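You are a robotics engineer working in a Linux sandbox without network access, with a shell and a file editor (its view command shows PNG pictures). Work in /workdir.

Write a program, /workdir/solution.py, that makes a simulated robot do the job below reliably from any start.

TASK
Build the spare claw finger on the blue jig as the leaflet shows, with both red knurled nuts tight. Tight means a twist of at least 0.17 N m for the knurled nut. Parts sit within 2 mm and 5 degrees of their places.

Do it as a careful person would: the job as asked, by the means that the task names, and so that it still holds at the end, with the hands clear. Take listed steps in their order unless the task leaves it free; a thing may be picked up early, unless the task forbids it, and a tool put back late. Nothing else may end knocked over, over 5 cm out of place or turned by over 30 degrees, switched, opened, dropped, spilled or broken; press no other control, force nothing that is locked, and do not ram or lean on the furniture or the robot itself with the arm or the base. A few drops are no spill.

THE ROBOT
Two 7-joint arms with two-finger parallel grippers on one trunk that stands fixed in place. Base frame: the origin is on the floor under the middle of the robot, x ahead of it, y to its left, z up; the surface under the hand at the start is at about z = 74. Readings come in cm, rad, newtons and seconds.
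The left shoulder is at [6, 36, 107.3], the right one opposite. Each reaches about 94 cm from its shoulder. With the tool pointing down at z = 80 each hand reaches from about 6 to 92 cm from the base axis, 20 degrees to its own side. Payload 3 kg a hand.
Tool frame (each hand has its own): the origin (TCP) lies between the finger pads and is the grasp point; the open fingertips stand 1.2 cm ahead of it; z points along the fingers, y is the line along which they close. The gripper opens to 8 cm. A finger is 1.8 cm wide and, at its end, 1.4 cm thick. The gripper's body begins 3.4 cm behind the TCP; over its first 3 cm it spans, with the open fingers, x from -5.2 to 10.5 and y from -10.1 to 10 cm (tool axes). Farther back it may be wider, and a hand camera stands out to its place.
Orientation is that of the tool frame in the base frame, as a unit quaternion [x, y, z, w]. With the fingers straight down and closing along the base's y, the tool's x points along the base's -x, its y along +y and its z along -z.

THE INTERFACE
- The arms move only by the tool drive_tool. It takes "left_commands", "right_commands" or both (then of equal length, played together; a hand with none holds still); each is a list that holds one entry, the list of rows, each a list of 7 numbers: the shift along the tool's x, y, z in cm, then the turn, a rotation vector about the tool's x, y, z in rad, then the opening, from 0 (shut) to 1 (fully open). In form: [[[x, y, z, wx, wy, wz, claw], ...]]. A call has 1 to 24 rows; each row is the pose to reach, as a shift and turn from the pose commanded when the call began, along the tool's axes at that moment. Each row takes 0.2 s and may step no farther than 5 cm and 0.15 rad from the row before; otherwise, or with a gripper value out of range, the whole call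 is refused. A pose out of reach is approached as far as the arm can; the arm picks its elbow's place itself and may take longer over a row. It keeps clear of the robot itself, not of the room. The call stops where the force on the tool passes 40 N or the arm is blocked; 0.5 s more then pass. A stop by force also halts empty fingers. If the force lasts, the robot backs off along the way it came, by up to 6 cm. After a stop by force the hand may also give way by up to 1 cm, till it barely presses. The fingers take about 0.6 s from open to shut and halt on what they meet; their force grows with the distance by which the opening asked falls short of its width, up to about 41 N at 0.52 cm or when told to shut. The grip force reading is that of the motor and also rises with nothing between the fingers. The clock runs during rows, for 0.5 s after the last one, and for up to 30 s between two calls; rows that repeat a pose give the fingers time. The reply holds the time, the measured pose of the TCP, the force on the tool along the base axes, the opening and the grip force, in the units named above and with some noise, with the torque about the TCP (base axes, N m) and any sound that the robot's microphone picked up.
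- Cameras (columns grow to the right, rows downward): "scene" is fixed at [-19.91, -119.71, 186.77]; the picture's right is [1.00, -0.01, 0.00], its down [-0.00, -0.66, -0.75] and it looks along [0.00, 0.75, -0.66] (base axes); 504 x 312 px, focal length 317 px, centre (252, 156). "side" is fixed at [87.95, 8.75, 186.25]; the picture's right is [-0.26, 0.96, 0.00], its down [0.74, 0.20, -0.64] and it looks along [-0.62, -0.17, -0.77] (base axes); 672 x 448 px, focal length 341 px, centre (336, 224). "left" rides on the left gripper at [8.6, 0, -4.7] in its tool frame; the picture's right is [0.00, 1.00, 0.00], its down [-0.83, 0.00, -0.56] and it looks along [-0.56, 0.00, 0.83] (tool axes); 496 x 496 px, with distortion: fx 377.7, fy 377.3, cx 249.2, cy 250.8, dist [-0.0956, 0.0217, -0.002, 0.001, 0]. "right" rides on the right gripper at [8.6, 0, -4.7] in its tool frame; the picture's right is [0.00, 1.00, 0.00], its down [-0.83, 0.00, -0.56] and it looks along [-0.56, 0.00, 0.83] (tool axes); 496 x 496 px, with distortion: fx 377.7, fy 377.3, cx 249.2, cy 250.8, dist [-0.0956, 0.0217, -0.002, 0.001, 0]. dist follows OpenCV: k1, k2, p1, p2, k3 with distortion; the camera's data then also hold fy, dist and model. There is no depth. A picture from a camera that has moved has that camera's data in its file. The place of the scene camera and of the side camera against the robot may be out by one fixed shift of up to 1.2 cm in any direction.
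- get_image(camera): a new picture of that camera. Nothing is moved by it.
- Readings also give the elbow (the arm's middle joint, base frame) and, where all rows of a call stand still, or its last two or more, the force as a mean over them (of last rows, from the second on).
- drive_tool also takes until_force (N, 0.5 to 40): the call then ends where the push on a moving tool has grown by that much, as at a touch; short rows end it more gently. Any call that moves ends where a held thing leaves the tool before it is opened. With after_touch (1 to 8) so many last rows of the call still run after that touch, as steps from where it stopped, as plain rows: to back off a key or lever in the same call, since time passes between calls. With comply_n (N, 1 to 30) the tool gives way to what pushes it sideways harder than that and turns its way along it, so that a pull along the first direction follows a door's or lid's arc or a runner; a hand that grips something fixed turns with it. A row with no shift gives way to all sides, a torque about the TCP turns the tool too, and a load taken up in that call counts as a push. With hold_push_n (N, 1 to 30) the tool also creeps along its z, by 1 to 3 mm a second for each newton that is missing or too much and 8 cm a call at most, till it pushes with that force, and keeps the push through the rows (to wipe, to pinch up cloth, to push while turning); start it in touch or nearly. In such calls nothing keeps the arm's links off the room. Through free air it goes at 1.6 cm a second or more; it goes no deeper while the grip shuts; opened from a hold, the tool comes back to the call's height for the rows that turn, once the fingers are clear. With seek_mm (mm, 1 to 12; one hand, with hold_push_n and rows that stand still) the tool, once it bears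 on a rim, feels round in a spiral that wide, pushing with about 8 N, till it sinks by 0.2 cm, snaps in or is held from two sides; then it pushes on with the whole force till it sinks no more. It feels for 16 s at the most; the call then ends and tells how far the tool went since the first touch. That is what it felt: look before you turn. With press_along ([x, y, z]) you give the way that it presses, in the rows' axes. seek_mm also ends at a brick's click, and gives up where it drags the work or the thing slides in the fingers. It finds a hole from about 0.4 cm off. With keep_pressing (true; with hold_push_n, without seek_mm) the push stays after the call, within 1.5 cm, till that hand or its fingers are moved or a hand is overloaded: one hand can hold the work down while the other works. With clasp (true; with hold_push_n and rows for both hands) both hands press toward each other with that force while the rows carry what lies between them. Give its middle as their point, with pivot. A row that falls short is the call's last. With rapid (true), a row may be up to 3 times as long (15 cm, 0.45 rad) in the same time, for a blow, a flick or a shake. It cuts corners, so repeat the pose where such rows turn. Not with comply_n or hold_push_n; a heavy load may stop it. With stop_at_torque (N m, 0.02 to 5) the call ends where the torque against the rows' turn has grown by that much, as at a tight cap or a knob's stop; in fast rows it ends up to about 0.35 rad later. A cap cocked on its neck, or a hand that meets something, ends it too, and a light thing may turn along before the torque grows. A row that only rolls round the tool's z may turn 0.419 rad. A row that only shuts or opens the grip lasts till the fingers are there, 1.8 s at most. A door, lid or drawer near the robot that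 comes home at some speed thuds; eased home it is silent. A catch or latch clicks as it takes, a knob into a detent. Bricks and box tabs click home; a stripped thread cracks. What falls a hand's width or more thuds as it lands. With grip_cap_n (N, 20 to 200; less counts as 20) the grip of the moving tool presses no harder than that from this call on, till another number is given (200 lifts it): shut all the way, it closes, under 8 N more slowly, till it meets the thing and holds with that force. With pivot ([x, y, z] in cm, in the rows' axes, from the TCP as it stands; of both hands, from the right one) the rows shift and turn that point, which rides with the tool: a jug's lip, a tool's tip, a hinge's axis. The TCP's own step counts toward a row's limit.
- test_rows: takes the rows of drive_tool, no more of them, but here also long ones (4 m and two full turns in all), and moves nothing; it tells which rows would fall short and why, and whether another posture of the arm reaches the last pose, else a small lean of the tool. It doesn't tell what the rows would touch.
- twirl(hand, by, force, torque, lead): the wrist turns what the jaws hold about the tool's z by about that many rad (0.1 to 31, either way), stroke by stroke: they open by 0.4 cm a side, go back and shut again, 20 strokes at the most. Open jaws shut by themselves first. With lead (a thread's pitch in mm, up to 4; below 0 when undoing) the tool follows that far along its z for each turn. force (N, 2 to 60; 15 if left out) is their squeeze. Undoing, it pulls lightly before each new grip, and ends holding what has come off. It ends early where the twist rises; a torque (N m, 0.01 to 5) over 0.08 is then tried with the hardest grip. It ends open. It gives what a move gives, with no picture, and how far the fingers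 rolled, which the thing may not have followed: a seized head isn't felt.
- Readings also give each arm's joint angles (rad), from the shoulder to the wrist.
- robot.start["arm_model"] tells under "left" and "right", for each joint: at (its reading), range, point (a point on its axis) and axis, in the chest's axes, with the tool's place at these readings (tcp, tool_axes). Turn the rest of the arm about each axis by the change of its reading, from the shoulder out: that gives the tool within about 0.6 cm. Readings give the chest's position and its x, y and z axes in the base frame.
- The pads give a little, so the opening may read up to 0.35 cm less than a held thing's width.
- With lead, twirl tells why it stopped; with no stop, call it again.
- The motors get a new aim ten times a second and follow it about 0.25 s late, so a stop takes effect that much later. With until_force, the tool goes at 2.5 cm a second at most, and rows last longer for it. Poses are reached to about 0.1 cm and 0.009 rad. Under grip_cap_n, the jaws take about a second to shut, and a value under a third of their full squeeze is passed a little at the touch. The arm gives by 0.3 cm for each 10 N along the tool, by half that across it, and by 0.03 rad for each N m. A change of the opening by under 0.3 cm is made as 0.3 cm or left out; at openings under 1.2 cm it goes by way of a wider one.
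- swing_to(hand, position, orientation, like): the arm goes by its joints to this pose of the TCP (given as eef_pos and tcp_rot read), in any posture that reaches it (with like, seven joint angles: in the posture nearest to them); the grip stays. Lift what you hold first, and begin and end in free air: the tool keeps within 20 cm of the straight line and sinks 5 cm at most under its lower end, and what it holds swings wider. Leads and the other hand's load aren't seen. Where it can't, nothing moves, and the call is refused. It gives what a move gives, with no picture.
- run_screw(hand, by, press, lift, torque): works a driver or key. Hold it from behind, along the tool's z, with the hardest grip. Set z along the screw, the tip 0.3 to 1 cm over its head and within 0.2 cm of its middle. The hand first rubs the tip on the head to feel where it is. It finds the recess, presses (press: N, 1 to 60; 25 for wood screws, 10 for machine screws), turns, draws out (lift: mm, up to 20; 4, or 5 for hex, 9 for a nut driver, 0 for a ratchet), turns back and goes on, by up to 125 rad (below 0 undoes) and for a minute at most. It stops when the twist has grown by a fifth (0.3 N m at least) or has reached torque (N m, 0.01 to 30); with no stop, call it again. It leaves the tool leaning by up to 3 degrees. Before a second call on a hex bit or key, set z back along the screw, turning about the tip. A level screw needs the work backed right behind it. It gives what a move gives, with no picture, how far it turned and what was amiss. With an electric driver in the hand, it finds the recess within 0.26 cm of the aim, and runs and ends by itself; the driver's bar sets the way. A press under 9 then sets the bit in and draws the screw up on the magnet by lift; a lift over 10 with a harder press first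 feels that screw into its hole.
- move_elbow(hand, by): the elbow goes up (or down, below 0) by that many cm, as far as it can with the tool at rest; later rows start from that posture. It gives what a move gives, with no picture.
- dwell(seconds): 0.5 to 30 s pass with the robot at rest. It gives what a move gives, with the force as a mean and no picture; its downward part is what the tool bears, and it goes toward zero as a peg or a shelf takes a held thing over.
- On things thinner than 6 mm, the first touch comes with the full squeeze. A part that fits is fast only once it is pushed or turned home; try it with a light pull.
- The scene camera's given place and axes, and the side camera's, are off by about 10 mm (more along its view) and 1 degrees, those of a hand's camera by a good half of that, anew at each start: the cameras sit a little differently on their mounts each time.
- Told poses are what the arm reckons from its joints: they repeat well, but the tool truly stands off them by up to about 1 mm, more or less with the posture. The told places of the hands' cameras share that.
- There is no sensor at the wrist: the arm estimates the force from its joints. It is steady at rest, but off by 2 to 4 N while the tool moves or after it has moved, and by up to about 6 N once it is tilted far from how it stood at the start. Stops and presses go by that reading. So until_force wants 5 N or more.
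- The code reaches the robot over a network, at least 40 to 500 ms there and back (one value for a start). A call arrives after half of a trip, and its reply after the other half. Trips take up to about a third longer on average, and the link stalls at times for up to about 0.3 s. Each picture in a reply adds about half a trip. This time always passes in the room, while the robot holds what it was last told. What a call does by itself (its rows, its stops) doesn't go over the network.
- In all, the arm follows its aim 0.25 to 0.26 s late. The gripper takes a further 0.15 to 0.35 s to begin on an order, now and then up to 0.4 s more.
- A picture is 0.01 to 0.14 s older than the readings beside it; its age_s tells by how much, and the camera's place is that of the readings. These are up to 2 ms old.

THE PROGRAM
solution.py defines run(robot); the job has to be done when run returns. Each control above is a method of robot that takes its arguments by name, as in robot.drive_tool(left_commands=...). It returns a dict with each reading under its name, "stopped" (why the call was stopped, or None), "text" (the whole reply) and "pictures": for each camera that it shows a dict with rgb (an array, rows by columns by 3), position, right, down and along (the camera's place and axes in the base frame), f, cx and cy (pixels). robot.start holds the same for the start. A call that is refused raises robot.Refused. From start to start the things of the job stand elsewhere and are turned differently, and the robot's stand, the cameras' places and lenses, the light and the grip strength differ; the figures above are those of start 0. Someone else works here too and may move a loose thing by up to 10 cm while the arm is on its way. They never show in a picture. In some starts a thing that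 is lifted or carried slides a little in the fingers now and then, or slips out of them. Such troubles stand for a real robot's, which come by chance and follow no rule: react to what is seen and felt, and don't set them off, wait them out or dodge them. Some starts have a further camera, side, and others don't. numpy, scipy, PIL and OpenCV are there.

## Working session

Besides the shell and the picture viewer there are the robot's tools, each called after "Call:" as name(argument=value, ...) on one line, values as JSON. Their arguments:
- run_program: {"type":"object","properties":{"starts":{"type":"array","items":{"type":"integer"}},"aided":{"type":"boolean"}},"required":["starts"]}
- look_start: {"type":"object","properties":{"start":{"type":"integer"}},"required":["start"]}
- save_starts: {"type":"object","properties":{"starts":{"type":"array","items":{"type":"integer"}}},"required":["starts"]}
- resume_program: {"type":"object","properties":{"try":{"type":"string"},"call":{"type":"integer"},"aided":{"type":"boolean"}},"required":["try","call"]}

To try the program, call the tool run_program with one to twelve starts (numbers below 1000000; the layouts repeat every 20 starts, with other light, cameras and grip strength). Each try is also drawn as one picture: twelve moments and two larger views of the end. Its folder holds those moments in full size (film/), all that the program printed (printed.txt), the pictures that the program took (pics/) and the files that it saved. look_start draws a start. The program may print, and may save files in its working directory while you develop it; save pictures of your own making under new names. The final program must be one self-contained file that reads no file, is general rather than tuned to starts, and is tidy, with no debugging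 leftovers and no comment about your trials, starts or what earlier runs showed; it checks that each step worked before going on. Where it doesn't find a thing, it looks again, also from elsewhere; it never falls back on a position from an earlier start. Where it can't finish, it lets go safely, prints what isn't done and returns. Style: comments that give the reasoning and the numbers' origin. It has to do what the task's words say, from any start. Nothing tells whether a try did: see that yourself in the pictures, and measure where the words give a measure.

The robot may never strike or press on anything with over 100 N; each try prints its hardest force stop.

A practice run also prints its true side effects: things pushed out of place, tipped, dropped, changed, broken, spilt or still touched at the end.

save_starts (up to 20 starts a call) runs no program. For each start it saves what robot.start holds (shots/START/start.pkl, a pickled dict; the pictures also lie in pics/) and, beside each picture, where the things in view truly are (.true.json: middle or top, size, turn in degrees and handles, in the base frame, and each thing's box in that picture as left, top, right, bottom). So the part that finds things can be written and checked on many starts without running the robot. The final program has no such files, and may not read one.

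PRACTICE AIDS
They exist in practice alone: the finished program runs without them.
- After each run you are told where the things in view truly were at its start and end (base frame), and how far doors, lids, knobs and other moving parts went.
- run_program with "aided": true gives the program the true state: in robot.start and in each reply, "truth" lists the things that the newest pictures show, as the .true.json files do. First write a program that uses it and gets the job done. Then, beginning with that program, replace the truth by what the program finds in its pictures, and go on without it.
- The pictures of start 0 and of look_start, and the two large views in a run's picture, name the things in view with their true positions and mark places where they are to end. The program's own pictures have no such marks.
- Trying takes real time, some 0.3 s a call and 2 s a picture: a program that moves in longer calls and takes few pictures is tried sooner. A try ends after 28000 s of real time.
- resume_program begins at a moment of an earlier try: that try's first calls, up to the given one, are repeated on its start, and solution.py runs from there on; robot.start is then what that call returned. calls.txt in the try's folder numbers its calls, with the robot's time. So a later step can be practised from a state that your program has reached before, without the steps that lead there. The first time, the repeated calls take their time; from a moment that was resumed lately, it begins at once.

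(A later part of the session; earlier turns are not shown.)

```bash
cd /workdir; sed -n 1,345p src/i_job.py
```

```text
# ---------------------------------------------------------------------------
# The job
# ---------------------------------------------------------------------------
# The leaflet's steps: each part with its place over the jig's frame (a plate: its upper face).
STEPS = ([("bolt", (*socket, 4.0)) for socket in SOCKETS] + [("plate", (0, 0, 2.8))]
         + [("spacer", (*socket, 3.8)) for socket in SOCKETS]
         + [("roller", (*ROLLER_POST, 3.8)), ("bushing", (*BUSHING_POST, 3.8)), ("plate", (0, 0, 5.2))]
         + [("nut", (*socket, 5.95)) for socket in SOCKETS])
PLATE_STEPS, NUT_STEPS = ([step for step, (kind, _) in enumerate(STEPS) if kind == name] for name in ("plate", "nut"))
BOLT_TIP = 6.0
SQUEEZE = 32  # N; with it the pads slip on a nut's knurl at about 0.3 N m
SEATED = 0.2  # sockets are 0.4 deep and pins 0.35 long, so what has missed its hole stops higher than this
NUT_TRAVEL = 0.6  # from its first touch on the tip to the plate
PITCH = 0.1  # of the M6 thread
STROKE = 4.5  # of the wrist, which has 5.7 rad
PROOF = 0.22  # N m: the 0.17 asked for, and a reserve for the noise of the reading
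PATIENCE = 16  # rounds without a further step done
RAILS_TOP = TABLE + 2.1
PLATE_GRIP = np.array([1.26, -0.6, -0.05])  # on the plate's bar, near its centre of mass
# Where the small parts and the plates lie, from the jig.
PARTS_AREA, PLATES_AREA = np.array([-2.0, -26, 0]), np.array([-3.0, 27, 0])


class Job:
    def __init__(self, robot):
        self.robot = robot
        self.left, self.right = Arm(robot, "left"), Arm(robot, "right")
        self.jig = self.board = None
        self.clutter = Clutter()
        self.loose, self.plates = [], []  # where parts were seen last
        self.decoys = []  # finds that a close look did not bear out
        self.rests = []  # where plates lay on their rails
        self.done = set()  # numbers of the finished steps
        self.doubt = False  # whether something may have happened to what is built

    # -- what is where ------------------------------------------------------
    def seat(self, step, arm=None):
        """The pose that a step's part is to have, as that arm reckons it."""
        return placed(self.jig, STEPS[step][1]) + (arm.bias if arm else 0), self.jig[1]

    def built(self):
        return [(STEPS[step][0], self.seat(step)) for step in sorted(self.done)]

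    def scene(self, without=None, small_parts=True):
        """The heights of all that is known, but for one loose part."""
        if self.jig is None:
            return None
        scene = Scene(self.jig, self.board, self.clutter.heights)
        for part in self.built() + self.loose + [("plate", pose) for pose in self.plates]:
            kind, pose = part
            if kind == "plate":
                scene.add(placed(pose, lifted(PLATE, 0)), convex=False)
            elif small_parts and part is not without:
                for hull in part_hulls(kind):
                    scene.add(placed(pose, hull))
        return scene

    def ground(self):
        """The heights of what a loose part may rest on."""
        return self.scene(small_parts=False)

    def park(self, arm):
        middle = self.jig[0][1] if self.jig else 0
        goal = np.array([42, middle + arm.sign * 40, TABLE + 24]), upright_tool(-arm.sign * np.pi / 2)
        if arm.off(goal)[0] > 3:
            arm.travel(goal, self.scene())

    def use(self, arm):
        """Get the other arm out of this one's way."""
        self.park(self.left if arm is self.right else self.right)
        return arm

    def views_from(self, arm, poses):
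        """A picture from each of the poses that the arm can get to."""
        views, scene = [], self.scene()
        arm.opening = 8.0
        for pose in poses:
            route = arm.route(pose, scene)
            if route:
                arm.go(*route)
                views.append(arm.look())
        return views

    def find_the_jig(self):
        arm = self.use(self.left)
        for y in (5, 30, -15):
            for view in self.views_from(arm, [viewpoint((58, y, TABLE), 0, 42, -0.15)]):
                jig = find_jig(view, np.array([58, y, TABLE]), 30, np.radians(np.arange(0, 360, 3)))
                if jig:
                    self.jig = jig
                    self.clutter.note([view], jig)
                    return
        raise Setback("the jig is not to be seen")

    def calibrate(self, arm):
        """Measure the camera's mount and the jig from four sides, at different leans and distances."""
        self.use(arm)
        aims = ((0, 0, 25, (0, 0)), (50, 0, 22, (0, 0)), (-70, 0.35, 24, (0, 3)), (-130, 0, 22, (0, -3)))
        views = self.views_from(arm, [viewpoint(self.jig[0] + (*aside, 1), arm.sign * np.radians(yaw), distance, pitch)
                                      for yaw, pitch, distance, aside in aims])
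        found = calibrate(views, self.jig)
        if found is None:
            raise Setback("the jig's edges could not be measured")
        arm.mount, jig = found
        if arm is self.right:
            self.left.bias = self.jig[0] - jig[0]
        self.jig, arm.bias = jig, np.zeros(3)
        for view in views:
            view.pose = nudged(view.told, arm.mount)
        self.clutter.note(views, jig)

    def follow_jig(self, arm, views):
        """The jig lies loose, so a push may slide it. A shift within the error of measuring counts by a third."""
        before = self.jig[0] + arm.bias, self.jig[1]
        now = track_jig(views, before, covered=len(self.done) > 1)
        if now is None:
            return
        step = np.r_[local(before, now[0]), turn_vector(before[1].T @ now[1])]
        slid = np.linalg.norm(placed(now, lifted(SOCKETS, 0)) - placed(before, lifted(SOCKETS, 0)), axis=1).max() > 0.13
        trace_log("jig", step[:2], np.degrees(step[5]), slid)
        self.jig = nudged(self.jig, step * (1 if slid else 0.3))

    def survey(self, kind):
        """Look for all small parts that are still to be built in: round their board first, then further."""
        arm, self.loose = self.use(self.right), []
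        posts = [("post", (placed(self.jig, (*post, 1.8)), None)) for post in (*SOCKETS, ROLLER_POST, BUSHING_POST)]
        for area in (PARTS_AREA, (-7, -3, 0), PARTS_AREA + (-8, -10, 0), PARTS_AREA + (6, -6, 0), (-5, 18, 0)):
            middle = self.jig[0] + area
            views = self.views_from(arm, [viewpoint(middle, np.radians(yaw), distance, pitch) for yaw, distance, pitch
                                          in ((110, 31, -0.1), (50, 34, 0.45), (0, 32, 0.1), (-55, 32, 0.1))])
            if len(views) < 2:
                continue
            if area is PARTS_AREA:
                self.clutter.note(views, self.jig)
                self.board = find_board(views, middle) or self.board
            wanted = Counter(name for step, (name, _) in enumerate(STEPS) if step not in self.done)
            wanted.subtract(name for name, _ in self.loose)
            known = self.built() + self.loose + self.decoys + posts
            self.loose += find_parts(views, wanted, middle, 22, self.ground(), known)
            trace_log("survey", *(f"{name} {pose[0]}" for name, pose in self.loose))
            if len(self.loose) + len(self.done) + sum(step not in self.done for step in PLATE_STEPS) == len(STEPS):
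                break
        if not any(name == kind for name, _ in self.loose):
            self.decoys = []
            raise Setback(f"no {kind} is to be seen")

    def close_views(self, centre, count=3):
        """Pictures of a spot from about 17 cm, slanting by 45 degrees and from different sides."""
        arm, scene = self.right, self.scene()
        arm.opening = 8.0
        # Near its shoulder the arm reaches only with the wrist leaning outward.
        outward = (centre - arm.shoulder) * (1, 1, 0)
        lean = turn(np.cross(UP, unit(outward)) * np.clip((31 - np.linalg.norm(outward)) / 20, 0, 0.4))

        def spot(yaw):
            axes = lean @ upright_tool(yaw)
            return arm.aloft((centre + 3.3 * axes[:, 0], axes))

        def allowed(pose):
            return arm.allows(pose) and scene.room(placed(pose, arm.points()), 0.6) > 0.3

        now = arm.angles(arm.pose)[5]
        fans = [np.radians(last - 80 * np.arange(count)) for last in range(180, 20, -30)]
        fan = max(fans, key=lambda yaws: sum(allowed(spot(yaw)) for yaw in yaws))
        views = self.views_from(arm, filter(allowed, map(spot, fan if abs(fan[0] - now) < abs(fan[-1] - now) else fan[::-1])))
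        if not views:
            self.loose = []
            raise Setback("the hand cannot get near enough to look")
        return views

    def locate(self, kind):
        """A loose part of this kind as it lies now, with its close views."""
        self.use(self.right)
        if not any(name == kind for name, _ in self.loose):
            self.survey(kind)
        # What lies on or before the jig comes first; else what stands highest, as it would be in the way.
        part = max((part for part in self.loose if part[0] == kind),
                   key=lambda part: part[1][0][2] + 10 * (abs(part[1][0][1] - self.jig[0][1]) < 10))
        views = self.close_views(part[1][0])
        self.loose = [other for other in self.loose if other is not part]
        if self.board:
            share, board = fit_board(views, self.board, (5, 2))
            self.board = board if share > 0.35 else self.board
        score, pose = refine_part(kind, views, part[1][0], self.ground())
        trace_log("locate", kind, score, pose, views=views)
        if score < ENOUGH[kind]:
            self.loose, self.decoys = [], self.decoys + [part]
            raise Setback(f"the {kind} is not where it was seen")
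        self.loose.append((kind, pose))
        return self.loose[-1], views

    def sits(self, step, arm):
        """Whether a step's part is in its place, by two close pictures."""
        kind = STEPS[step][0]
        if kind == "plate":
            views = self.views_from(arm, [viewpoint(self.seat(step)[0], arm.sign * np.radians(yaw), 21) for yaw in (-90, -20)])
        else:
            self.loose.append((kind, self.seat(step)))
            views = self.close_views(self.seat(step)[0], 2)
            self.loose.pop()
        self.follow_jig(arm, views)
        seat = self.seat(step, arm)
        if kind == "plate":
            score, pose = fit_plate(views, seat, reaches=(8, 4, 2))
        else:
            patches = [Patch(view, kind, seat[0], 2.6, None, 40) for view in views]
            score, pose = fit_outline(patches, seat, [0.1, 0.1, 0.1, 0.05, 0.05, 0.01], [0.1, 0.05, 0, 0, 0])
        lean = np.degrees(np.arccos(min(1, pose[1][2, 2])))
        trace_log("sits", kind, score, pose[0] - seat[0], lean, views=views, seat=seat)
        aside, high = np.linalg.norm((pose[0] - seat[0])[:2]), pose[0][2] - seat[0][2]
        return bool(score > 0.45 and aside < 0.25 and abs(high) < 0.17 and lean < (1.5 if kind == "plate" else 7))

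    # -- taking and holding -------------------------------------------------
    def close_on(self, arm, kind, pose, width):
        """Shut the fingers on a part that has this pose and is this wide between them."""
        arm.set_fingers(0, grip_cap_n=SQUEEZE)
        arm.kind, arm.held = kind, (local(arm.pose, pose[0]), arm.pose[1].T @ pose[1])
        arm.held_width, arm.refusals = width, 0
        self.check_hold(arm)
        if kind != "plate":
            # The pads have pushed the part to their middle and squared it.
            axis = arm.held[1][:, 2]
            square = turn(np.cross(axis, unit(axis * ((0, 1, 0) if abs(axis[1]) > 0.7 else (1, 0, 1)))))
            arm.held = arm.held[0] * (1, 0, 1), square @ arm.held[1]

    def check_hold(self, arm):
        """The pads give, so the opening reads up to 0.35 less than the part's width."""
        if not -0.4 < arm.width - arm.held_width < 0.3:
            self.loose = []
            raise Setback(f"the {arm.side} hand does not hold the {arm.kind} (opening {arm.width:.2f} cm)")

    def pick(self, part, views):
        """Take a loose part with the right hand. Returns what is to be done with it."""
        arm, (kind, pose) = self.right, part
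        scene, ground = self.scene(), self.ground()
        for _, grip in zip(range(25), grips(arm, kind, pose, self.scene(without=part))):
            arm.opening = grip.opening
            route = arm.route(backed(grip.tool, 3.5), scene, grip.tool)
            if route:
                break
        else:
            self.loose = []
            raise Setback(f"the fingers cannot get at the {kind}")
        trace_log("grip", grip.then, grip.opening, grip.tool)
        arm.go(*route)
        # A last look shows whether the part is still there, and is the most exact one.
        patches = [Patch(view, kind, pose[0], 2.6, ground, 40) for view in views + [arm.look()]]
        rise, swing = (1e-3, 1e-4) if pose[1][2, 2] > 0.999 else (0.2, 0.1)
        _, now = fit_outline(patches, pose, [0.2, 0.2, rise, swing, swing, 0.2], [0] * 4)
        trace_log("last look", agreement(patches[-1:], now), now[0] - pose[0])
        if agreement(patches[-1:], now) < 0.7 * ENOUGH[kind]:
            self.loose = []
            raise Setback(f"the {kind} has been moved")
        tool = grip.tool[0] + (now[0] - pose[0]) * (1, 1, 0), grip.tool[1]
        arm.settle(backed(tool, 3.0))
        short = arm.feel(tool, 0.25)
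        if short > 0.35:
            self.loose = []
            raise Setback(f"the fingers met something {short:.1f} cm before the {kind}")
        if np.linalg.norm((arm.pose[0] - tool[0])[:2]) > 0.1:
            arm.settle((np.r_[tool[0][:2], arm.pose[0][2]], tool[1]))
        trace_log("at grip", short, arm.pose[0] - tool[0])
        self.loose = [other for other in self.loose if other is not part]
        if grip.top @ now[1][:, 2] < 0:
            now = now[0], now[1] @ DOWN
        self.close_on(arm, kind, now, grip.width)
        arm.go(raised(arm.pose, 1.5), stride=0.5)
        return grip.then

    def inspect(self, arm):
        """See whether the held part has slid or swung in the fingers.

        One picture tells little about the distance from the camera. So the pose
        known at the grip is given up only for a clearly better fit.
        """
        self.check_hold(arm)
        view = arm.look()
        pose = placed(view.tool, arm.held[0]), view.tool[1] @ arm.held[1]
        if arm.kind == "plate":
            score, now = fit_plate([view], pose, (0.2, 0.4, 0.1, 0.03, 0.01, 0.02), (30, 15, 8, 4, 2))
            fits = [(score, now)]
        else:
            patches, blurs = [Patch(view, arm.kind, pose[0], 2.9, None, 60)], [0.15, 0.08, 0.04, 0, 0, 0]
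            fits = [fit_outline(patches, pose, spread, blurs, view.tool[1]) for spread in (
                [1e-5] * 6, [1e-5, 1e-5, 0.2, 1e-5, 1e-5, 1e-5], [0.05, 1e-5, 0.2, 1e-5, 0.1, 1e-5])]
            score, now = max(((score - 0.03 * rank, pose) for rank, (score, pose) in enumerate(fits)), key=lambda fit: fit[0])
        held = local(view.tool, now[0]), view.tool[1].T @ now[1]
        trace_log("inspect", arm.kind, np.array([fit[0] for fit in fits]), arm.held[0], held[0] - arm.held[0], np.degrees(turn_vector(held[1] @ arm.held[1].T)), view=view, held=arm.held)
        if score > 0.3:
            arm.held = held
        return view

    def put_down(self, arm):
        """Set the held part on a free spot before the jig: upright if the hand can lean that far, else flat."""
        kind, scene = arm.kind, self.scene()
        scene.add(placed(self.jig, lifted(box(-25, 15, 13, 45), 2.6)))  # the plates' board
        spots = self.jig[0] + lattice([-12, -15], [-2, 2, -6, 5], [0])
        spot = min(spots, key=lambda spot: [round(float(scene.at(spot, margin)), 1) for margin in (3.5, 5.5)])

        def lowered(yaw, lean):
            tool = tool_for(arm.held, spot, yaw, lean)
            return raised(tool, TABLE - placed(tool, arm.points())[:, 2].min())

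        def sound(tool):
            """The fingers have room to open, and the part is at most 3 mm over the table."""
            return (scene.room(placed(raised(tool, 0.2), hand_points(arm.width + 1.2, arm.width)), 0.35) > 0.1
                    and placed(tool, placed(arm.held, corners_of(kind)))[:, 2].min() < TABLE + 0.3)

        leans = [*np.radians(np.arange(0, MAY_LEAN[kind] + 1, 5)), np.pi / 2, abs(pitch_of(arm.held))]
        for lean, yaw in product(leans, -arm.sign * np.radians([180, 135, 90, 45, 0])):
            tool = lowered(yaw, lean)
            route = sound(tool) and arm.route(arm.aloft(tool), scene, tool)
            if route:
                arm.go(*route)
                self.inspect(arm)
                tool = lowered(yaw, lean)
                break
        else:
            tool = lowered(-arm.sign * np.pi / 2, abs(pitch_of(arm.held)))
            arm.travel(arm.aloft(tool), scene)
        arm.go(raised(tool, 1.0), stride=2)
        arm.feel(raised(tool, -0.5), 0.1)
        trace_log("put down", np.degrees([lean, yaw]), arm.pose[0] - tool[0])
        self.loose.append((kind, (placed(arm.pose, arm.held[0]), arm.pose[1] @ arm.held[1])))
        arm.let_go(1.2)
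        arm.go(backed(arm.pose, 3), stride=1)

    def hand_over(self):
        """Pass the part to the left hand, which takes it by its top."""
        giver, taker, kind, scene = self.right, self.left, self.right.kind, self.scene()
        # Both hands lean alike. On a nut the fingers cross, since its knurl has room for no two pads in line.
        lean = max(pitch_of(giver.held) % (2 * np.pi), np.pi / 2) / 2
        giver.travel(giver.aloft((np.array([44, self.jig[0][1] - 4, TABLE]), turn([lean, 0, 0]) @ upright_tool(np.pi / 2)),
                                 CRUISE + 1), scene)
        self.inspect(giver)
        centre = placed(giver.pose, giver.held[0]) + taker.bias
        top = giver.pose[1] @ giver.held[1][:, 2]
        axes = turn([np.arctan2(-top[1], top[2]), 0, 0]) @ upright_tool(0 if kind == "nut" else -np.pi / 2)
        # The taker's fingertips stay 3 mm from the giver's pads.
        reach = 0.95 if kind == "nut" else 1.2 + 0.9 + 0.3 + giver.held[0][0]
        taking = centre - axes[:, 2] * reach, axes
        taker.opening = WIDTH[kind] + 1.6
        taker.travel(backed(taking, 8), scene)
```

```bash
cd /workdir; sed -n 345,700p src/i_job.py; cat dev/debug_tail.py dev/tlog.py
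```

```text
        taker.travel(backed(taking, 8), scene)
        taker.go(backed(taking, 2.5), stride=1.5)
        taker.settle(backed(taking, 2.5))
        short = taker.feel(taking, 0.2)
        trace_log("hand over", short, reach, np.degrees(lean), top)
        try:
            if short > 0.4:
                raise Setback("the hands met while passing")
            self.close_on(taker, kind, (centre, giver.pose[1] @ giver.held[1]), WIDTH[kind])
        except Setback:
            taker.let_go(WIDTH[kind] + 1.6 - taker.width)
            taker.go(backed(taker.pose, 8), stride=2)
            raise
        giver.let_go(1.6)
        giver.go(backed(giver.pose, 7), stride=1.5)
        self.park(giver)

    # -- building in --------------------------------------------------------
    def lower(self, arm, tool, free, search, twist):
        """Bring the held part down to the pose `tool`; it may meet something from `free` above that on.

        Where it stops too high, it is rubbed round in a spiral of radius `search`, twisting to and fro.
        Aiming 0.25 below the touch gives a push of about 8 N, as the arm gives 0.3 cm for 10 N.
        """
        def touch():
            arm.feel(raised(tool, -0.35))
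            self.check_hold(arm)
            trace_log("touch", arm.pose[0] - tool[0], arm.force)
            return arm.pose[0][2] - tool[0][2]

        arm.go(raised(tool, free + 0.6), stride=1.5)
        arm.settle(raised(tool, free + 0.4))
        high = touch()
        for _ in range(3):
            if high < SEATED:
                break
            spiral = [(tool[0] + (radius * np.cos(0.9 * row), radius * np.sin(0.9 * row), high - 0.25),
                       yawed(twist * np.sin(0.55 * row)) @ tool[1])
                      for row, radius in enumerate(np.linspace(0.03, search, 19))]
            arm.drive(arm.steps(spiral + [raised(tool, high - by) for by in (0.3, 0.35, 0.35, 0, 0)]))
            high, before = touch(), high
            if high > before - 0.15:
                return False
            if high < SEATED + 0.1:
                break
        return high < SEATED + 0.1

    def insert(self, step):
        """Put the part in the right hand in its place."""
        arm, scene, (kind, place) = self.right, self.scene(), STEPS[step]

        def tool_at(yaw):
            seat = self.seat(step)[0] + UP * (NUT_TRAVEL - 0.05) * (kind == "nut")
            tool = tool_for(arm.held, seat, yaw)
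            if kind == "bolt":
                # The corners of the socket's hexagon lie along the jig's x.
                corner = self.jig[1].T @ tool[1] @ arm.held[1][:, 0]
                tool = tool_for(arm.held, seat, yaw - wrapped(np.arctan2(corner[1], corner[0]), np.pi / 3))
            return tool

        # With the camera on the far side, the jig and the plain table are behind the part in the picture.
        # A nut starts with the wrist wound up for its first turn.
        yaws = np.radians([180, 150, 120, 90, 0, 30, -30, 60])
        for yaw in [arm.middle_yaw(self.seat(step)[0]) + STROKE / 2] if kind == "nut" else yaws:
            tool = tool_at(yaw)
            clear = scene.room(placed(tool, hand_points(arm.width + 0.9, arm.width)), 0.2) > 0
            route = (clear or kind in ("spacer", "nut")) and arm.route(arm.aloft(tool), scene, tool)
            if route:
                break
        else:
            raise Setback(f"the {kind} cannot be built in as it is held")
        for search in (0.13, 0.22, 0.3):
            arm.go(*route)
            self.follow_jig(arm, [self.inspect(arm)])
            free = BOLT_TIP - place[2] + 1.0 if kind == "spacer" else 0.45
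            if self.lower(arm, tool_at(yaw), free, search, 1.4 * search if kind == "bolt" else 0):
                break
            route = [arm.aloft(arm.pose)]
        else:
            raise Setback(f"the {kind} does not go in")
        if kind == "nut":
            self.tighten(step, NUT_TRAVEL)
        else:
            arm.let_go(0.9)

    def nut_grip(self, step, high):
        """The tool pose for a stroke on a nut that is so high over its seat: deep on the knurl, the wrist wound up."""
        seat = self.seat(step)[0]
        return seat + UP * (0.78 + max(0, high)), upright_tool(self.right.middle_yaw(seat) + STROKE / 2)

    def tighten(self, step, high):
        """Run the nut that the fingers are round down its thread and pull it tight. Ends with open fingers."""
        arm = self.right
        arm.kind = arm.held = None  # lifting it from now on would lift the whole work

        def released_twist():
            """The estimate of the twist is off by up to 0.3 N m, but stays so while the arm rests."""
            a0 = arm.twist
            arm.rest()
            holding = arm.twist
            arm.set_fingers(WIDTH["nut"] + 0.9)
            a1 = arm.twist
            arm.rest()
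            trace_log("release", high, angle, np.array([a0, holding, a1, arm.twist]), holding - arm.twist)
            return holding - arm.twist

        arm.set_fingers(0, grip_cap_n=SQUEEZE)
        angle = arm.roll(STROKE, 0.25, hold_push_n=TOUCH)
        for _ in range(18):
            high -= PITCH * angle / (2 * np.pi)
            if released_twist() > PROOF and high < -0.1:
                return
            grip = self.nut_grip(step, high)
            arm.roll(arm.angles(arm.pose)[5] - arm.angles(grip)[5], 0.41)
            arm.settle(grip)
            arm.set_fingers(0)
            if abs(arm.width - WIDTH["nut"]) > 0.4:
                raise Setback("the nut is not between the fingers")
            angle = arm.roll(STROKE - 0.6, 0.41, stop_at_torque=PROOF + 0.05)
            # A stop by torque springs back a little. So turn on slowly: on a tight nut, till the pads slip.
            angle += arm.roll(0.6, 0.1)
        raise Setback("the nut does not get tight")

    def build_part(self, step):
        """One round for a small part: it is built in, or brought into a state from which it can be."""
        arm, kind = self.right, STEPS[step][0]
        part, views = self.locate(kind)
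        under = [other for other in NUT_STEPS if np.linalg.norm((part[1][0] - self.seat(other)[0]) * (2, 2, 1)) < 0.9]
        if kind == "nut" and under:
            # It is on its thread already.
            step, high = under[0], part[1][0][2] - self.seat(under[0])[0][2]
            arm.opening = WIDTH["nut"] + 0.9
            arm.travel(raised(self.nut_grip(step, high), 2.5), self.scene())
            arm.feel(self.nut_grip(step, high), 0.25)
            self.loose = [other for other in self.loose if other is not part]
            self.tighten(step, high)
        else:
            then = self.pick(part, views)
            if then == PASS:
                self.hand_over()
            if then != BUILD:
                return self.put_down(self.left if then == PASS else arm)
            self.insert(step)
        arm.go(raised(arm.pose, 3.5), stride=0.7)
        if not self.sits(step, arm):
            self.doubt, self.loose = True, []
            raise Setback(f"the {kind} does not sit in its place")
        self.done.add(step)

    # -- the plates ---------------------------------------------------------
    def plates_round(self, area):
        """The plates near a place that are not built in."""
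        middle = self.jig[0] + area
        views = self.views_from(self.use(self.left), [viewpoint(middle, np.radians(yaw), 32, pitch)
                                                      for yaw, pitch in ((0, 0.2), (-90, 0.4))])
        self.clutter.note(views, self.jig)
        return [pose for pose in find_plates(views, middle, 22)
                if all(np.linalg.norm(pose[0] - seat[0]) > 0.35 for _, seat in self.built())]

    def take_plate(self, pose):
        """Take the plate that was seen at this pose by its bar, as deep as the room under it allows."""
        arm, views = self.use(self.left), []
        self.plates = [other for other in self.plates if other is not pose]
        scene, arm.opening = self.scene(), WIDTH["plate"] + 1.8

        def tool_over(plate, yaw):
            tool = placed(plate, PLATE_GRIP), plate[1] @ upright_tool(yaw)
            return raised(tool, max(0, 0.08 - scene.room(placed(tool, hand_points(arm.opening)[len(BODY):]), 0.2)))

        yaw = next((yaw for yaw in (-np.pi / 2, np.pi / 2) if arm.allows(tool_over(pose, yaw))), -np.pi / 2)
        for above in (13, 4.5):
            arm.travel(raised(tool_over(pose, yaw), above), scene)
            views.append(arm.look())
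            share, pose = fit_plate(views, pose, reaches=(20, 10, 4, 2))
            pose = levelled(views, pose)
            trace_log("plate", share, pose, views=views)
            if min(share, fit_plate(views[-1:], pose, reaches=(2,))[0]) < 0.4:
                self.plates = []
                raise Setback("the plate has been moved")
        tool = tool_over(pose, yaw)
        arm.settle(raised(tool, 2.0))
        short = arm.feel(tool, 0.25)
        trace_log("at grip", short, arm.pose[0] - tool[0])
        if short > 0.9:
            self.plates = []
            raise Setback("the fingers met something beside the plate")
        self.close_on(arm, "plate", pose, WIDTH["plate"])
        arm.go(raised(arm.pose, 1.5), stride=0.5)
        return pose

    def carrying_plate_at(self, pose):
        """The pose of the left tool at which its plate has this pose."""
        axes = pose[1] @ self.left.held[1].T
        return pose[0] - axes @ self.left.held[0], axes

    def put_plate_down(self, arm):
        """Lay the held plate back on its rails."""
        free = [rest for rest in self.rests if all(np.linalg.norm(rest[0] - pose[0]) > 3 for pose in self.plates)]
        rest = free[-1] if free else (placed(self.jig, (-12, 0, PLATE_THICK)), self.jig[1])
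        arm.travel(arm.aloft(self.carrying_plate_at(rest)), self.scene())
        self.inspect(arm)
        arm.go(raised(self.carrying_plate_at(rest), 1.2), stride=2)
        arm.feel(raised(self.carrying_plate_at(rest), -0.4))
        self.plates.append((placed(arm.pose, arm.held[0]), arm.pose[1] @ arm.held[1]))
        arm.let_go(1.2)
        arm.go(raised(arm.pose, 3), stride=1)

    def build_plate(self, step):
        """One round for a plate."""
        arm = self.left
        for area in (PLATES_AREA, (-5, 8, 0), PLATES_AREA + (-6, 12, 0)):
            self.plates = self.plates or self.plates_round(area)
        if not self.plates:
            raise Setback("no plate is to be seen")
        pose = self.take_plate(self.plates[-1])
        if abs(pose[0][2] - RAILS_TOP - PLATE_THICK) < 0.3 and pose[1][2, 2] > 0.999:
            self.rests.append(pose)
        scene = self.scene()
        for search in (0.13, 0.22, 0.3):
            # Before the jig the plain table is behind the plate in the picture.
            seat = self.seat(step, arm)
            arm.travel(arm.aloft(self.carrying_plate_at((placed(seat, (-10, 0, 0)), seat[1]))), scene)
            self.inspect(arm)
            if placed(arm.held, PLATE_GRIP * (1, 1, 0))[2] > 0.6:
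                # It hangs by the fingertips; from the rails it can be gripped deeper.
                return self.put_plate_down(arm)
            arm.travel(arm.aloft(self.carrying_plate_at(seat)), scene)
            if self.lower(arm, self.carrying_plate_at(seat), BOLT_TIP + PLATE_THICK - STEPS[step][1][2], search, 0.008):
                break
        else:
            raise Setback("the plate does not go over the bolts")
        arm.let_go(1.2)
        arm.go(raised(arm.pose, 3), stride=1)
        if not self.sits(step, arm):
            self.doubt = True
            raise Setback("the plate does not sit in its place")
        self.done.add(step)

    # -- the whole ----------------------------------------------------------
    def recover(self):
        """Lift both hands clear and set down what they still hold."""
        for arm in (self.left, self.right):
            if arm.kind:
                arm.rest()
                if arm.width < 0.15:
                    # What has been lost may have fallen on the work.
                    self.doubt, self.loose, self.plates = True, [], []
                    arm.let_go()
                elif arm.refusals > 1:
                    # It cannot be carried to its spot, so it is set down where it is.
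                    self.doubt, self.loose, self.plates = True, [], []
                    arm.feel(raised(arm.pose, TABLE - arm.pose[0][2]), 0.4)
                    arm.let_go()
            elif arm.opening == 0:
                arm.let_go()
            if arm.off(arm.aloft(arm.pose))[0] > 0.1:
                arm.follow([arm.aloft(arm.pose)], stride=1)
        for arm in (self.left, self.right):
            if arm.kind:
                arm.refusals += 1
                self.use(arm)
                (self.put_plate_down if arm.kind == "plate" else self.put_down)(arm)

    def audit(self):
        """Find the jig anew, clear a stray plate away, and strike off the parts that no longer stand."""
        arm = self.use(self.left)
        views = self.views_from(arm, [viewpoint(self.jig[0], np.radians(yaw), 30, 0.2) for yaw in (-90, 0)])
        for view in views if track_jig(views, self.jig, True) is None else ():
            self.jig = find_jig(view, self.jig[0], 20, turn_vector(self.jig[1])[2] + np.radians(np.arange(-40, 40))) or self.jig
        self.follow_jig(arm, views)
        for pose in find_plates(views, self.jig[0], 22):
            if (np.linalg.norm(pose[0] - self.jig[0]) < 17
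                    and all(np.linalg.norm(pose[0] - seat[0]) > 0.5 for kind, seat in self.built() if kind == "plate")):
                self.take_plate(pose)
                self.put_plate_down(arm)
                return
        self.use(self.right)
        for step in sorted(self.done, reverse=True):
            if STEPS[step][0] == "plate":
                break
            if not self.sits(step, self.right):
                self.done.remove(step)
                self.loose = []
        self.doubt = False

    def advance(self):
        """Do the next thing that is needed."""
        self.recover()
        if self.jig is None:
            self.find_the_jig()
        elif self.right.bias is None:
            self.calibrate(self.left if self.left.bias is None else self.right)
        elif self.doubt:
            self.audit()
        else:
            step = min(set(range(len(STEPS))) - self.done)
            (self.build_plate if STEPS[step][0] == "plate" else self.build_part)(step)

    def finish(self):
        self.recover()
        for arm in (self.left, self.right):
            self.park(arm)

    def attempt(self, action):
        try:
            action()
            return True
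        except (Setback, self.robot.Refused) as why:
            print("Setback:", why)
            return False

    def run(self):
        most, idle = 0, 0
        while len(self.done) < len(STEPS) and idle < PATIENCE:
            trace_round(self)
            self.attempt(self.advance)
            most, idle = (len(self.done), 0) if len(self.done) > most else (most, idle + 1)
        any(self.attempt(self.finish) for _ in range(3))
        missing = [kind for step, (kind, _) in enumerate(STEPS) if step not in self.done]
        print("Not done: " + ", ".join(missing) if missing else "The finger is built and both nuts are tight.")


def run(robot):
    Job(robot).run()


# ---- development only ----
import pickle, time, builtins, resource
np.set_printoptions(suppress=True, precision=2, linewidth=200)
RESUME = None
LIMIT = 1500
_S = dict(t=0, truth={}, log=[], calls=0, views=[], file=None, setbacks=0)
_N = {'hex bolt':'bolt','black spacer':'spacer','pivot bushing':'bushing','grip roller':'roller','knurled nut':'nut','finger plate':'plate'}
def _w(*a):
    builtins.print(*a, file=_S['file'], flush=True)
def print(*a):
    _w(f"{_S['t']:6.1f}", *a)
    if a[0] != 'Setback:' or _S['setbacks'] < 6: builtins.print(f"{_S['t']:.0f}", *a)
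    _S['setbacks'] += 1
def _f(a):
    if isinstance(a, tuple) and len(a) == 2 and np.shape(a[1]) == (3, 3):
        return f"{a[0]} z{a[1][:, 2]} x{np.degrees(np.arctan2(a[1][1,0],a[1][0,0])):.0f}"
    if isinstance(a, (float, np.floating)): return f"{a:.2f}"
    return str(a)[:400]
def trace_log(tag, *a, **k):
    if tag == 'roll' and a[0] < 0: return
    extra = ''
    if tag in ('locate', 'inspect', 'sits') and _S['truth']:
        T = [t for t in _S['truth'] if _N.get(t['name']) == a[0]]
        ref = a[2][0] if tag == 'locate' else k['seat'][0] if tag == 'sits' else placed(k['view'].tool, k['held'][0])
        if a[0] == 'plate': ref = placed(k['seat'], (-.5, .4, -.2)) if tag == 'sits' else placed(k['view'].tool, placed(k['held'], (-.5, .4, -.2)))
        if T:
            t = min(T, key=lambda t: np.linalg.norm(t['centre'] - ref))
            d = np.array(t['centre']) - ref
            extra = f"| TRUE {d @ k['view'].tool[1] if tag == 'inspect' else d} y{t['yaw']:.0f} t{t['tilt']}"
    _w(f"{_S['t']:6.1f} {tag}:", *map(_f, a), extra)
    if k:
        k = {n: v.id if n == 'view' else [w.id for w in v] if n == 'views' else v for n, v in k.items()}
        _S['log'].append((tag, a, k, _S['t']))
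def trace_round(job):
    if _S['t'] > LIMIT + _S.get('t0', 0): raise SystemExit
    _w(f"{_S['t']:6.1f} == call {_S['calls']} done {sorted(job.done)}")
    d = {k: v for k, v in job.__dict__.items() if k not in ('robot', 'left', 'right', 'clutter')}
    arms = [{k: v for k, v in a.__dict__.items() if k != 'robot'} for a in (job.left, job.right)]
    pickle.dump((d, arms, {k: v.astype(np.float16) if k == 'heights' and v is not None else v for k, v in job.clutter.__dict__.items()}, _S['calls']), open(f"state_{_S['calls']}.pkl", 'wb'))
_look = Arm.look
def _logged_look(self):
    v = _look(self); v.id = len(_S['views'])
    _S['views'].append(dict({k: x for k, x in v.__dict__.items() if k not in ('rgb', 'maps')}, call=_S['calls'], side=self.side, truth=_S['truth']))
    return v
Arm.look = _logged_look
class _Spy:
    def __init__(s, r): s.r = r; s.start = r.start; s.Refused = r.Refused
    def __getattr__(s, n):
        def call(**k):
            _S['calls'] += 1
            try: r = getattr(s.r, n)(**k)
            except s.r.Refused as e: _w('   XX refused', n, str(e)[:200]); raise
            _S['t'] = r.get('t', _S['t'])
            if n == 'get_image': _S['truth'] = r.get('truth', [])
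            if n == 'drive_tool' and (r['stopped'] and not any(x in k for x in ('until_force', 'stop_at_torque', 'seek_mm')) or 'out of reach' in r['text'] or 'left the tool' in r['text']):
                _w(f"{_S['t']:6.1f}    !!", [l[:160] for l in r['text'].split('\n') if not l.startswith(('left_', 'right_', 'chest', 't:')) and 'joints allow' not in l])
            snd = [l for l in r['text'].split('\n') if 'sound' in l or 'microphone' in l or 'heard' in l]
            if snd: _w('   ~~', snd)
            if n == 'test_rows' and 'short' in r['text']: _w('   ??', r['text'][:130].replace('\n', ' '))
            return r
        return call
def run(robot):
    _S['file'] = open('log.txt', 'w')
    if RESUME:
        d, arms, cl, _S['calls'] = pickle.load(open(RESUME, 'rb'))
        robot.start = robot.dwell(seconds=0.5); _S['calls'] += 1; _S['t0'] = _S['t'] = robot.start['t']
    job = Job(_Spy(robot))
    if RESUME:
        job.__dict__.update(d); job.clutter.__dict__.update(cl); job.clutter.heights = job.clutter.heights.astype(np.float32)
        for a, x in zip((job.left, job.right), arms): a.__dict__.update(x); a.read(robot.start)
    try: job.run()
    except SystemExit: builtins.print('cut at', sorted(job.done))
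    finally:
        pickle.dump((_S['log'], _S['views']), open('log.pkl', 'wb')); _w('cpu', round(time.process_time()), 'MB', resource.getrusage(0).ru_maxrss // 1024)
import pickle, sys, glob, numpy as np, cv2
from sol import *
np.set_printoptions(suppress=True, precision=2, linewidth=200)
class Run:
    def __init__(s, run):
        s.dir = f'/workdir/runs/{run}'
        s.log, s.meta = pickle.load(open(f'{s.dir}/log.pkl', 'rb'))
        s.files = sorted(f for f in glob.glob(f'{s.dir}/pics/*.png') if not f.split('/')[-1].startswith('000'))
        s.files.sort(key=lambda f: int(f.split('/')[-1].split('_')[0]))
    def view(s, i):
        w = object.__new__(View); w.__dict__.update(s.meta[i]); w.maps = {}
        w.rgb = cv2.imread(s.files[i])[..., ::-1].astype(np.float32); return w
    def entries(s, tag, t0=0, t1=1e9):
        for g, a, k, t in s.log:
            if g == tag and t0 <= t <= t1:
                yield a, {n: s.view(v) if n == 'view' else [s.view(w) for w in v] if n == 'views' else v for n, v in k.items()}, t
    def job(s, call):
        d, arms, cl, _ = pickle.load(open(f'{s.dir}/state_{call}.pkl', 'rb'))
        job = object.__new__(Job); job.__dict__.update(d); job.clutter = Clutter(); job.clutter.__dict__.update(cl)
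        job.clutter.heights = job.clutter.heights.astype(np.float32)
        job.left, job.right = object.__new__(Arm), object.__new__(Arm)
        job.left.__dict__.update(arms[0]); job.right.__dict__.update(arms[1])
        return job
def draw(view, pts, col=(255,0,0), s=2, img=None):
    im = cv2.resize(view.rgb.astype(np.uint8), None, fx=s, fy=s, interpolation=cv2.INTER_CUBIC) if img is None else img
    for p in view.project(pts): cv2.circle(im, tuple(np.round((p+0.5)*s-0.5).astype(int)), 1, col, -1)
    return im
def save(name, im): cv2.imwrite(name, np.ascontiguousarray(im[..., ::-1]).astype(np.uint8))
```

```bash
cd /workdir/runs; grep -rh -i "twirl\|rolled\|twist at" --include=printed.txt --include=log.txt . | cut -c1-260 | sed 's/[0-9.]\+/N/g' | sort | uniq -c | sort -rn | head -20; grep -v '??' 022_start29/log.txt | tail -50 | cut -c1-220
```

```text
      3 fingers rolled: N
      3 ['stopped', 'text', 't', 'left_eef_pos', 'left_tcp_rot', 'left_contact_force', 'left_mean force', 'left_moment', 'left_width', 'left_finger_force', 'left_joint angles', 'left_elbow', 'right_eef_pos', 'right_tcp_rot', 'right_contact_force', 'right_mean force', 
      1 STOP: the twist at the wrist rose to the torque asked for
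      1  N r twirl {'by': N, 'force': N, 'torque': N, 'lead': N} p=[N N N] rot=[N N    N] F=[ N  -N -N] M=[N, N, N] w=N gf=N  ['fingers rolled: N', 'strokes: N']
      1  N r twirl {'by': N, 'force': N, 'torque': N, 'lead': N} p=[N N N] rot=[-N -N -N] F=[ N -N  N ] M=[N, -N, N] w=N gf=N  ['fingers rolled: N', 'strokes: N']
      1  N r twirl {'by': N, 'force': N, 'torque': N, 'lead': N} p=[N N N] rot=[ N -N -N] F=[-N -N  N] M=[-N, -N, N] w=N gf=N  ['fingers rolled: N', 'strokes: N']
      1  N r twirl {'by': N, 'force': N, 'torque': N, 'lead': N} p=[N N N] rot=[ N -N -N] F=[ N -N  N] M=[-N, -N, N] w=N gf=N  ['fingers rolled: N', 'strokes: N']
      1  N r twirl {'by': N, 'force': N, 'torque': N, 'lead': N} p=[N N N] rot=[ N  N -N] F=[ N -N  N] M=[N, N, N] w=N gf=N  ['fingers rolled: N', 'strokes: N']
      1  N r twirl {'by': N, 'force': N, 'torque': N, 'lead': N} p=[N N N ] rot=[ N  N -N] F=[-N -N  N] M=[-N, -N, N] w=N gf=N  ['fingers rolled: N', 'strokes: N']
      1  N r twirl {'by': N, 'force': N, 'torque': N, 'lead': N} p=[N -N N] rot=[ N -N    -N] F=[-N -N  N] M=[N, -N, N] w=N gf=N  ['fingers rolled: N', 'strokes: N']
      1  N r twirl {'by': N, 'force': N, 'torque': N, 'lead': N} p=[N -N N  ] rot=[ N -N -N] F=[-N -N  N] M=[-N, -N, N] w=N gf=N  ['fingers rolled: N', 'strokes: N']
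      1  N r twirl {'by': N, 'force': N, 'torque': N, 'lead': N} p=[N  N N] rot=[ N  N -N] F=[ N -N  N] M=[N, -N, N] w=N gf=N  ['fingers rolled: N', 'strokes: N']
      1  N r twirl {'by': N, 'force': N, 'torque': N, 'lead': N} p=[N  -N N  ] rot=[ N -N  N] F=[ N -N  N ] M=[-N, -N, N] w=N gf=N  ['fingers rolled: N', 'strokes: N', 'stopped: the twist at the wrist rose to the 
      1  N r twirl p=[N -N N] rot=[ N     N -N] F=[ N -N  N ] M=[-N, -N, N] w=N gf=N  ['fingers rolled: N', 'strokes: N', 'stopped: the twist at the wrist rose to the torque asked for']
      1  N r twirl p=[N -N N] rot=[ N     N -N ] F=[-N -N  N] M=[-N, -N, N] w=N gf=N  ['fingers rolled: N', 'strokes: N', 'stopped: the twist at the wrist rose to the torque asked for']
 535.1 inspect: nut [0.93 0.93 0.93] [-0.02  0.    0.79] [ 0.  0. -0.] [ 0. -0. -0.] | TRUE [ 0.09 -0.02  0.  ] y-139 t0
 535.1 jig: [-0.    0.01] 0.01 False 
 540.7 touch: [0.08 0.01 0.01] [ 0.4 -0.3 -0.1] 
 545.1 roll: 4.50 4.50 False [0.06 0.01 1.21] [-0.3 -3.2  6.1] [0.02, 0.14, -0.04] 2.18 
 556.2 roll: 4.50 4.50 False [ 0.04 -0.04  1.23] [-0.3 -0.1  0.3] [0.15, -0.01, -0.02] 2.26 
 566.6 roll: 4.50 4.50 False [-0.01 -0.01  1.1 ] [ 0.3 -1.3 -1.1] [0.12, 0.18, -0.03] 2.22 
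 578.0 roll: 4.50 4.51 False [-0.01 -0.03  1.07] [-0.4 -2.7 -2. ] [0.07, -0.11, 0.07] 2.22 
 591.6 roll: 4.50 4.50 False [0.   0.01 1.03] [-0.3 -0.3 -1.1] [0.15, 0.06, -0.07] 2.22 
 603.9 roll: 4.50 4.50 False [ 0.04 -0.02  0.96] [-0.1 -0.2 -0.7] [0.25, -0.01, -0.16] 2.18 
 617.7 roll: 4.50 4.50 False [ 0.01 -0.03  0.89] [ 0.  -0.1 -1. ] [0.09, 0.11, -0.03] 2.22 
 630.2 roll: 4.50 4.50 False [0.06 0.01 0.78] [-0.2 -0.6 -0.5] [0.07, -0.04, -0.14] 2.22 
 641.9 roll: 4.50 2.87 True [0.04 0.01 0.76] [ 0.2 -0.6 -1.2] [0.09, 0.09, -0.03] 2.22 
 655.0 roll: 1.00 1.00 False [ 0.01 -0.01  0.79] [ 0.2 -0.5 -0.7] [0.04, -0.03, 0.0] 2.22 
 661.4 roll: 4.50 0.24 True [-0.01 -0.    0.79] [ 0.9 -0.9 -0.7] [0.16, 0.0, -0.16] 2.22 
 667.3 roll: 1.00 0.05 True [-0.02 -0.01  0.79] [-0.4  0.5 -2.1] [-0.05, -0.05, -0.28] 2.22 
 669.3 roll: 0.70 0.69 False [-0.01  0.01  0.78] [-0.3 -0.4 -1.6] [0.09, -0.03, 0.08] 2.18 
 669.3 tight after: 40.17 
 678.4 jig: [0.02 0.02] -0.02 False 
 678.4 sits: nut 0.87 [ 0.01 -0.   -0.03] 0.88 | TRUE [ 0.03 -0.03 -0.03] y-179 t0
 678.4 == call 476 done [0, 1, 2, 3, 4, 5, 6, 7, 8]
 690.0 locate: nut 0.89 [ 65.37 -22.46  74.96] z[0.49 0.03 0.87] x3 | TRUE [ 0.13 -0.04  0.04] y26 t24
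 690.0 grip: stand it up 3.60 [ 66.01 -22.41  76.09] z[-0.49 -0.03 -0.87] x4 
 698.3 last look: 0.90 [ 0.01 -0.01 -0.02] 
 703.4 at grip: 0.06 [ 0.05  0.03 -0.  ] 
 710.2 inspect: nut [0.92 0.93 0.94] [-0.05  0.    1.33] [0. 0. 0.] [0. 0. 0.] | TRUE [ 0.09 -0.04 -0.04] y21 t3
 715.6 put down: [  0. 180.] [ 0.03 -0.04  0.01] 
 718.0 == call 501 done [0, 1, 2, 3, 4, 5, 6, 7, 8]
 728.3 locate: nut 0.91 [46.58  5.03 74.73] z[-0.  0.  1.] x-0 | TRUE [ 0.02 -0.03 -0.03] y21 t0
 728.3 grip: build it in 3.60 [46.58  5.03 75.53] z[ 0.  0. -1.] x0 
 738.2 last look: 0.87 [-0.01 -0.01  0.  ] 
 743.6 at grip: 0.08 [-0.06 -0.   -0.06] 
 749.8 inspect: nut [0.93 0.93 0.94] [ 0.04 -0.    0.73] [-0.  0. -0.] [-0.  0.  0.] | TRUE [ 0.08  0.04 -0.09] y57 t0
 749.8 jig: [0.03 0.  ] 0.00 False 
 754.2 touch: [ 0.05  0.04 -0.04] [-2.1 -1.2  4.1] 
 758.8 roll: 4.50 4.50 False [ 0.05 -0.01  1.15] [-1.5 -1.9  6. ] [-0.02, -0.01, -0.11] 2.22 
 771.1 roll: 4.50 4.50 False [ 0.02 -0.03  1.26] [ 0.5  0.8 -0.8] [0.01, 0.08, -0.12] 2.22 
 782.1 roll: 4.50 4.50 False [-0.04  0.02  1.16] [ 0.9 -1.5 -1.1] [-0.06, 0.02, -0.05] 2.22 
 793.0 roll: 4.50 4.50 False [-0.01  0.    1.03] [ 0.8 -1.9 -0.3] [0.06, -0.1, -0.02] 2.18 
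 803.4 roll: 4.50 4.50 False [0.02 0.03 0.97] [-0.5 -2.3 -1.8] [0.01, 0.23, -0.14] 2.22 
 813.2 roll: 4.50 4.50 False [-0.   -0.08  0.92] [ 2.7  1.9 -1.1] [0.22, 0.17, -0.14] 2.22 
 825.6 roll: 4.50 4.51 False [-0.03 -0.02  0.8 ] [ 0.5 -0.2 -1. ] [0.11, 0.02, -0.1] 2.26 
 838.0 roll: 4.50 4.50 False [-0.02  0.02  0.81] [ 0.6 -0.6 -1.7] [0.07, 0.06, -0.07] 2.18 
 850.5 roll: 4.50 3.88 True [ 0.08 -0.02  0.78] [ 0.  -0.1 -1.1] [0.17, -0.03, -0.16] 2.22 
 859.3 roll: 1.00 0.18 True [ 0.01 -0.02  0.81] [-1.1  0.3 -1.2] [0.16, -0.02, -0.13] 2.22 
 861.4 roll: 0.70 0.69 False [ 0.02 -0.02  0.79] [-0.5 -1.  -1.1] [0.24, -0.02, 0.02] 2.22 
 861.4 tight after: 40.07 
 869.6 jig: [-0.02  0.01] 0.03 False 
 869.6 sits: nut 0.87 [-0.02  0.02 -0.03] 1.37 | TRUE [ 0.03 -0.03 -0.05] y14 t0
 873.9 The finger is built and both nuts are tight.
cpu 35 MB 198
```

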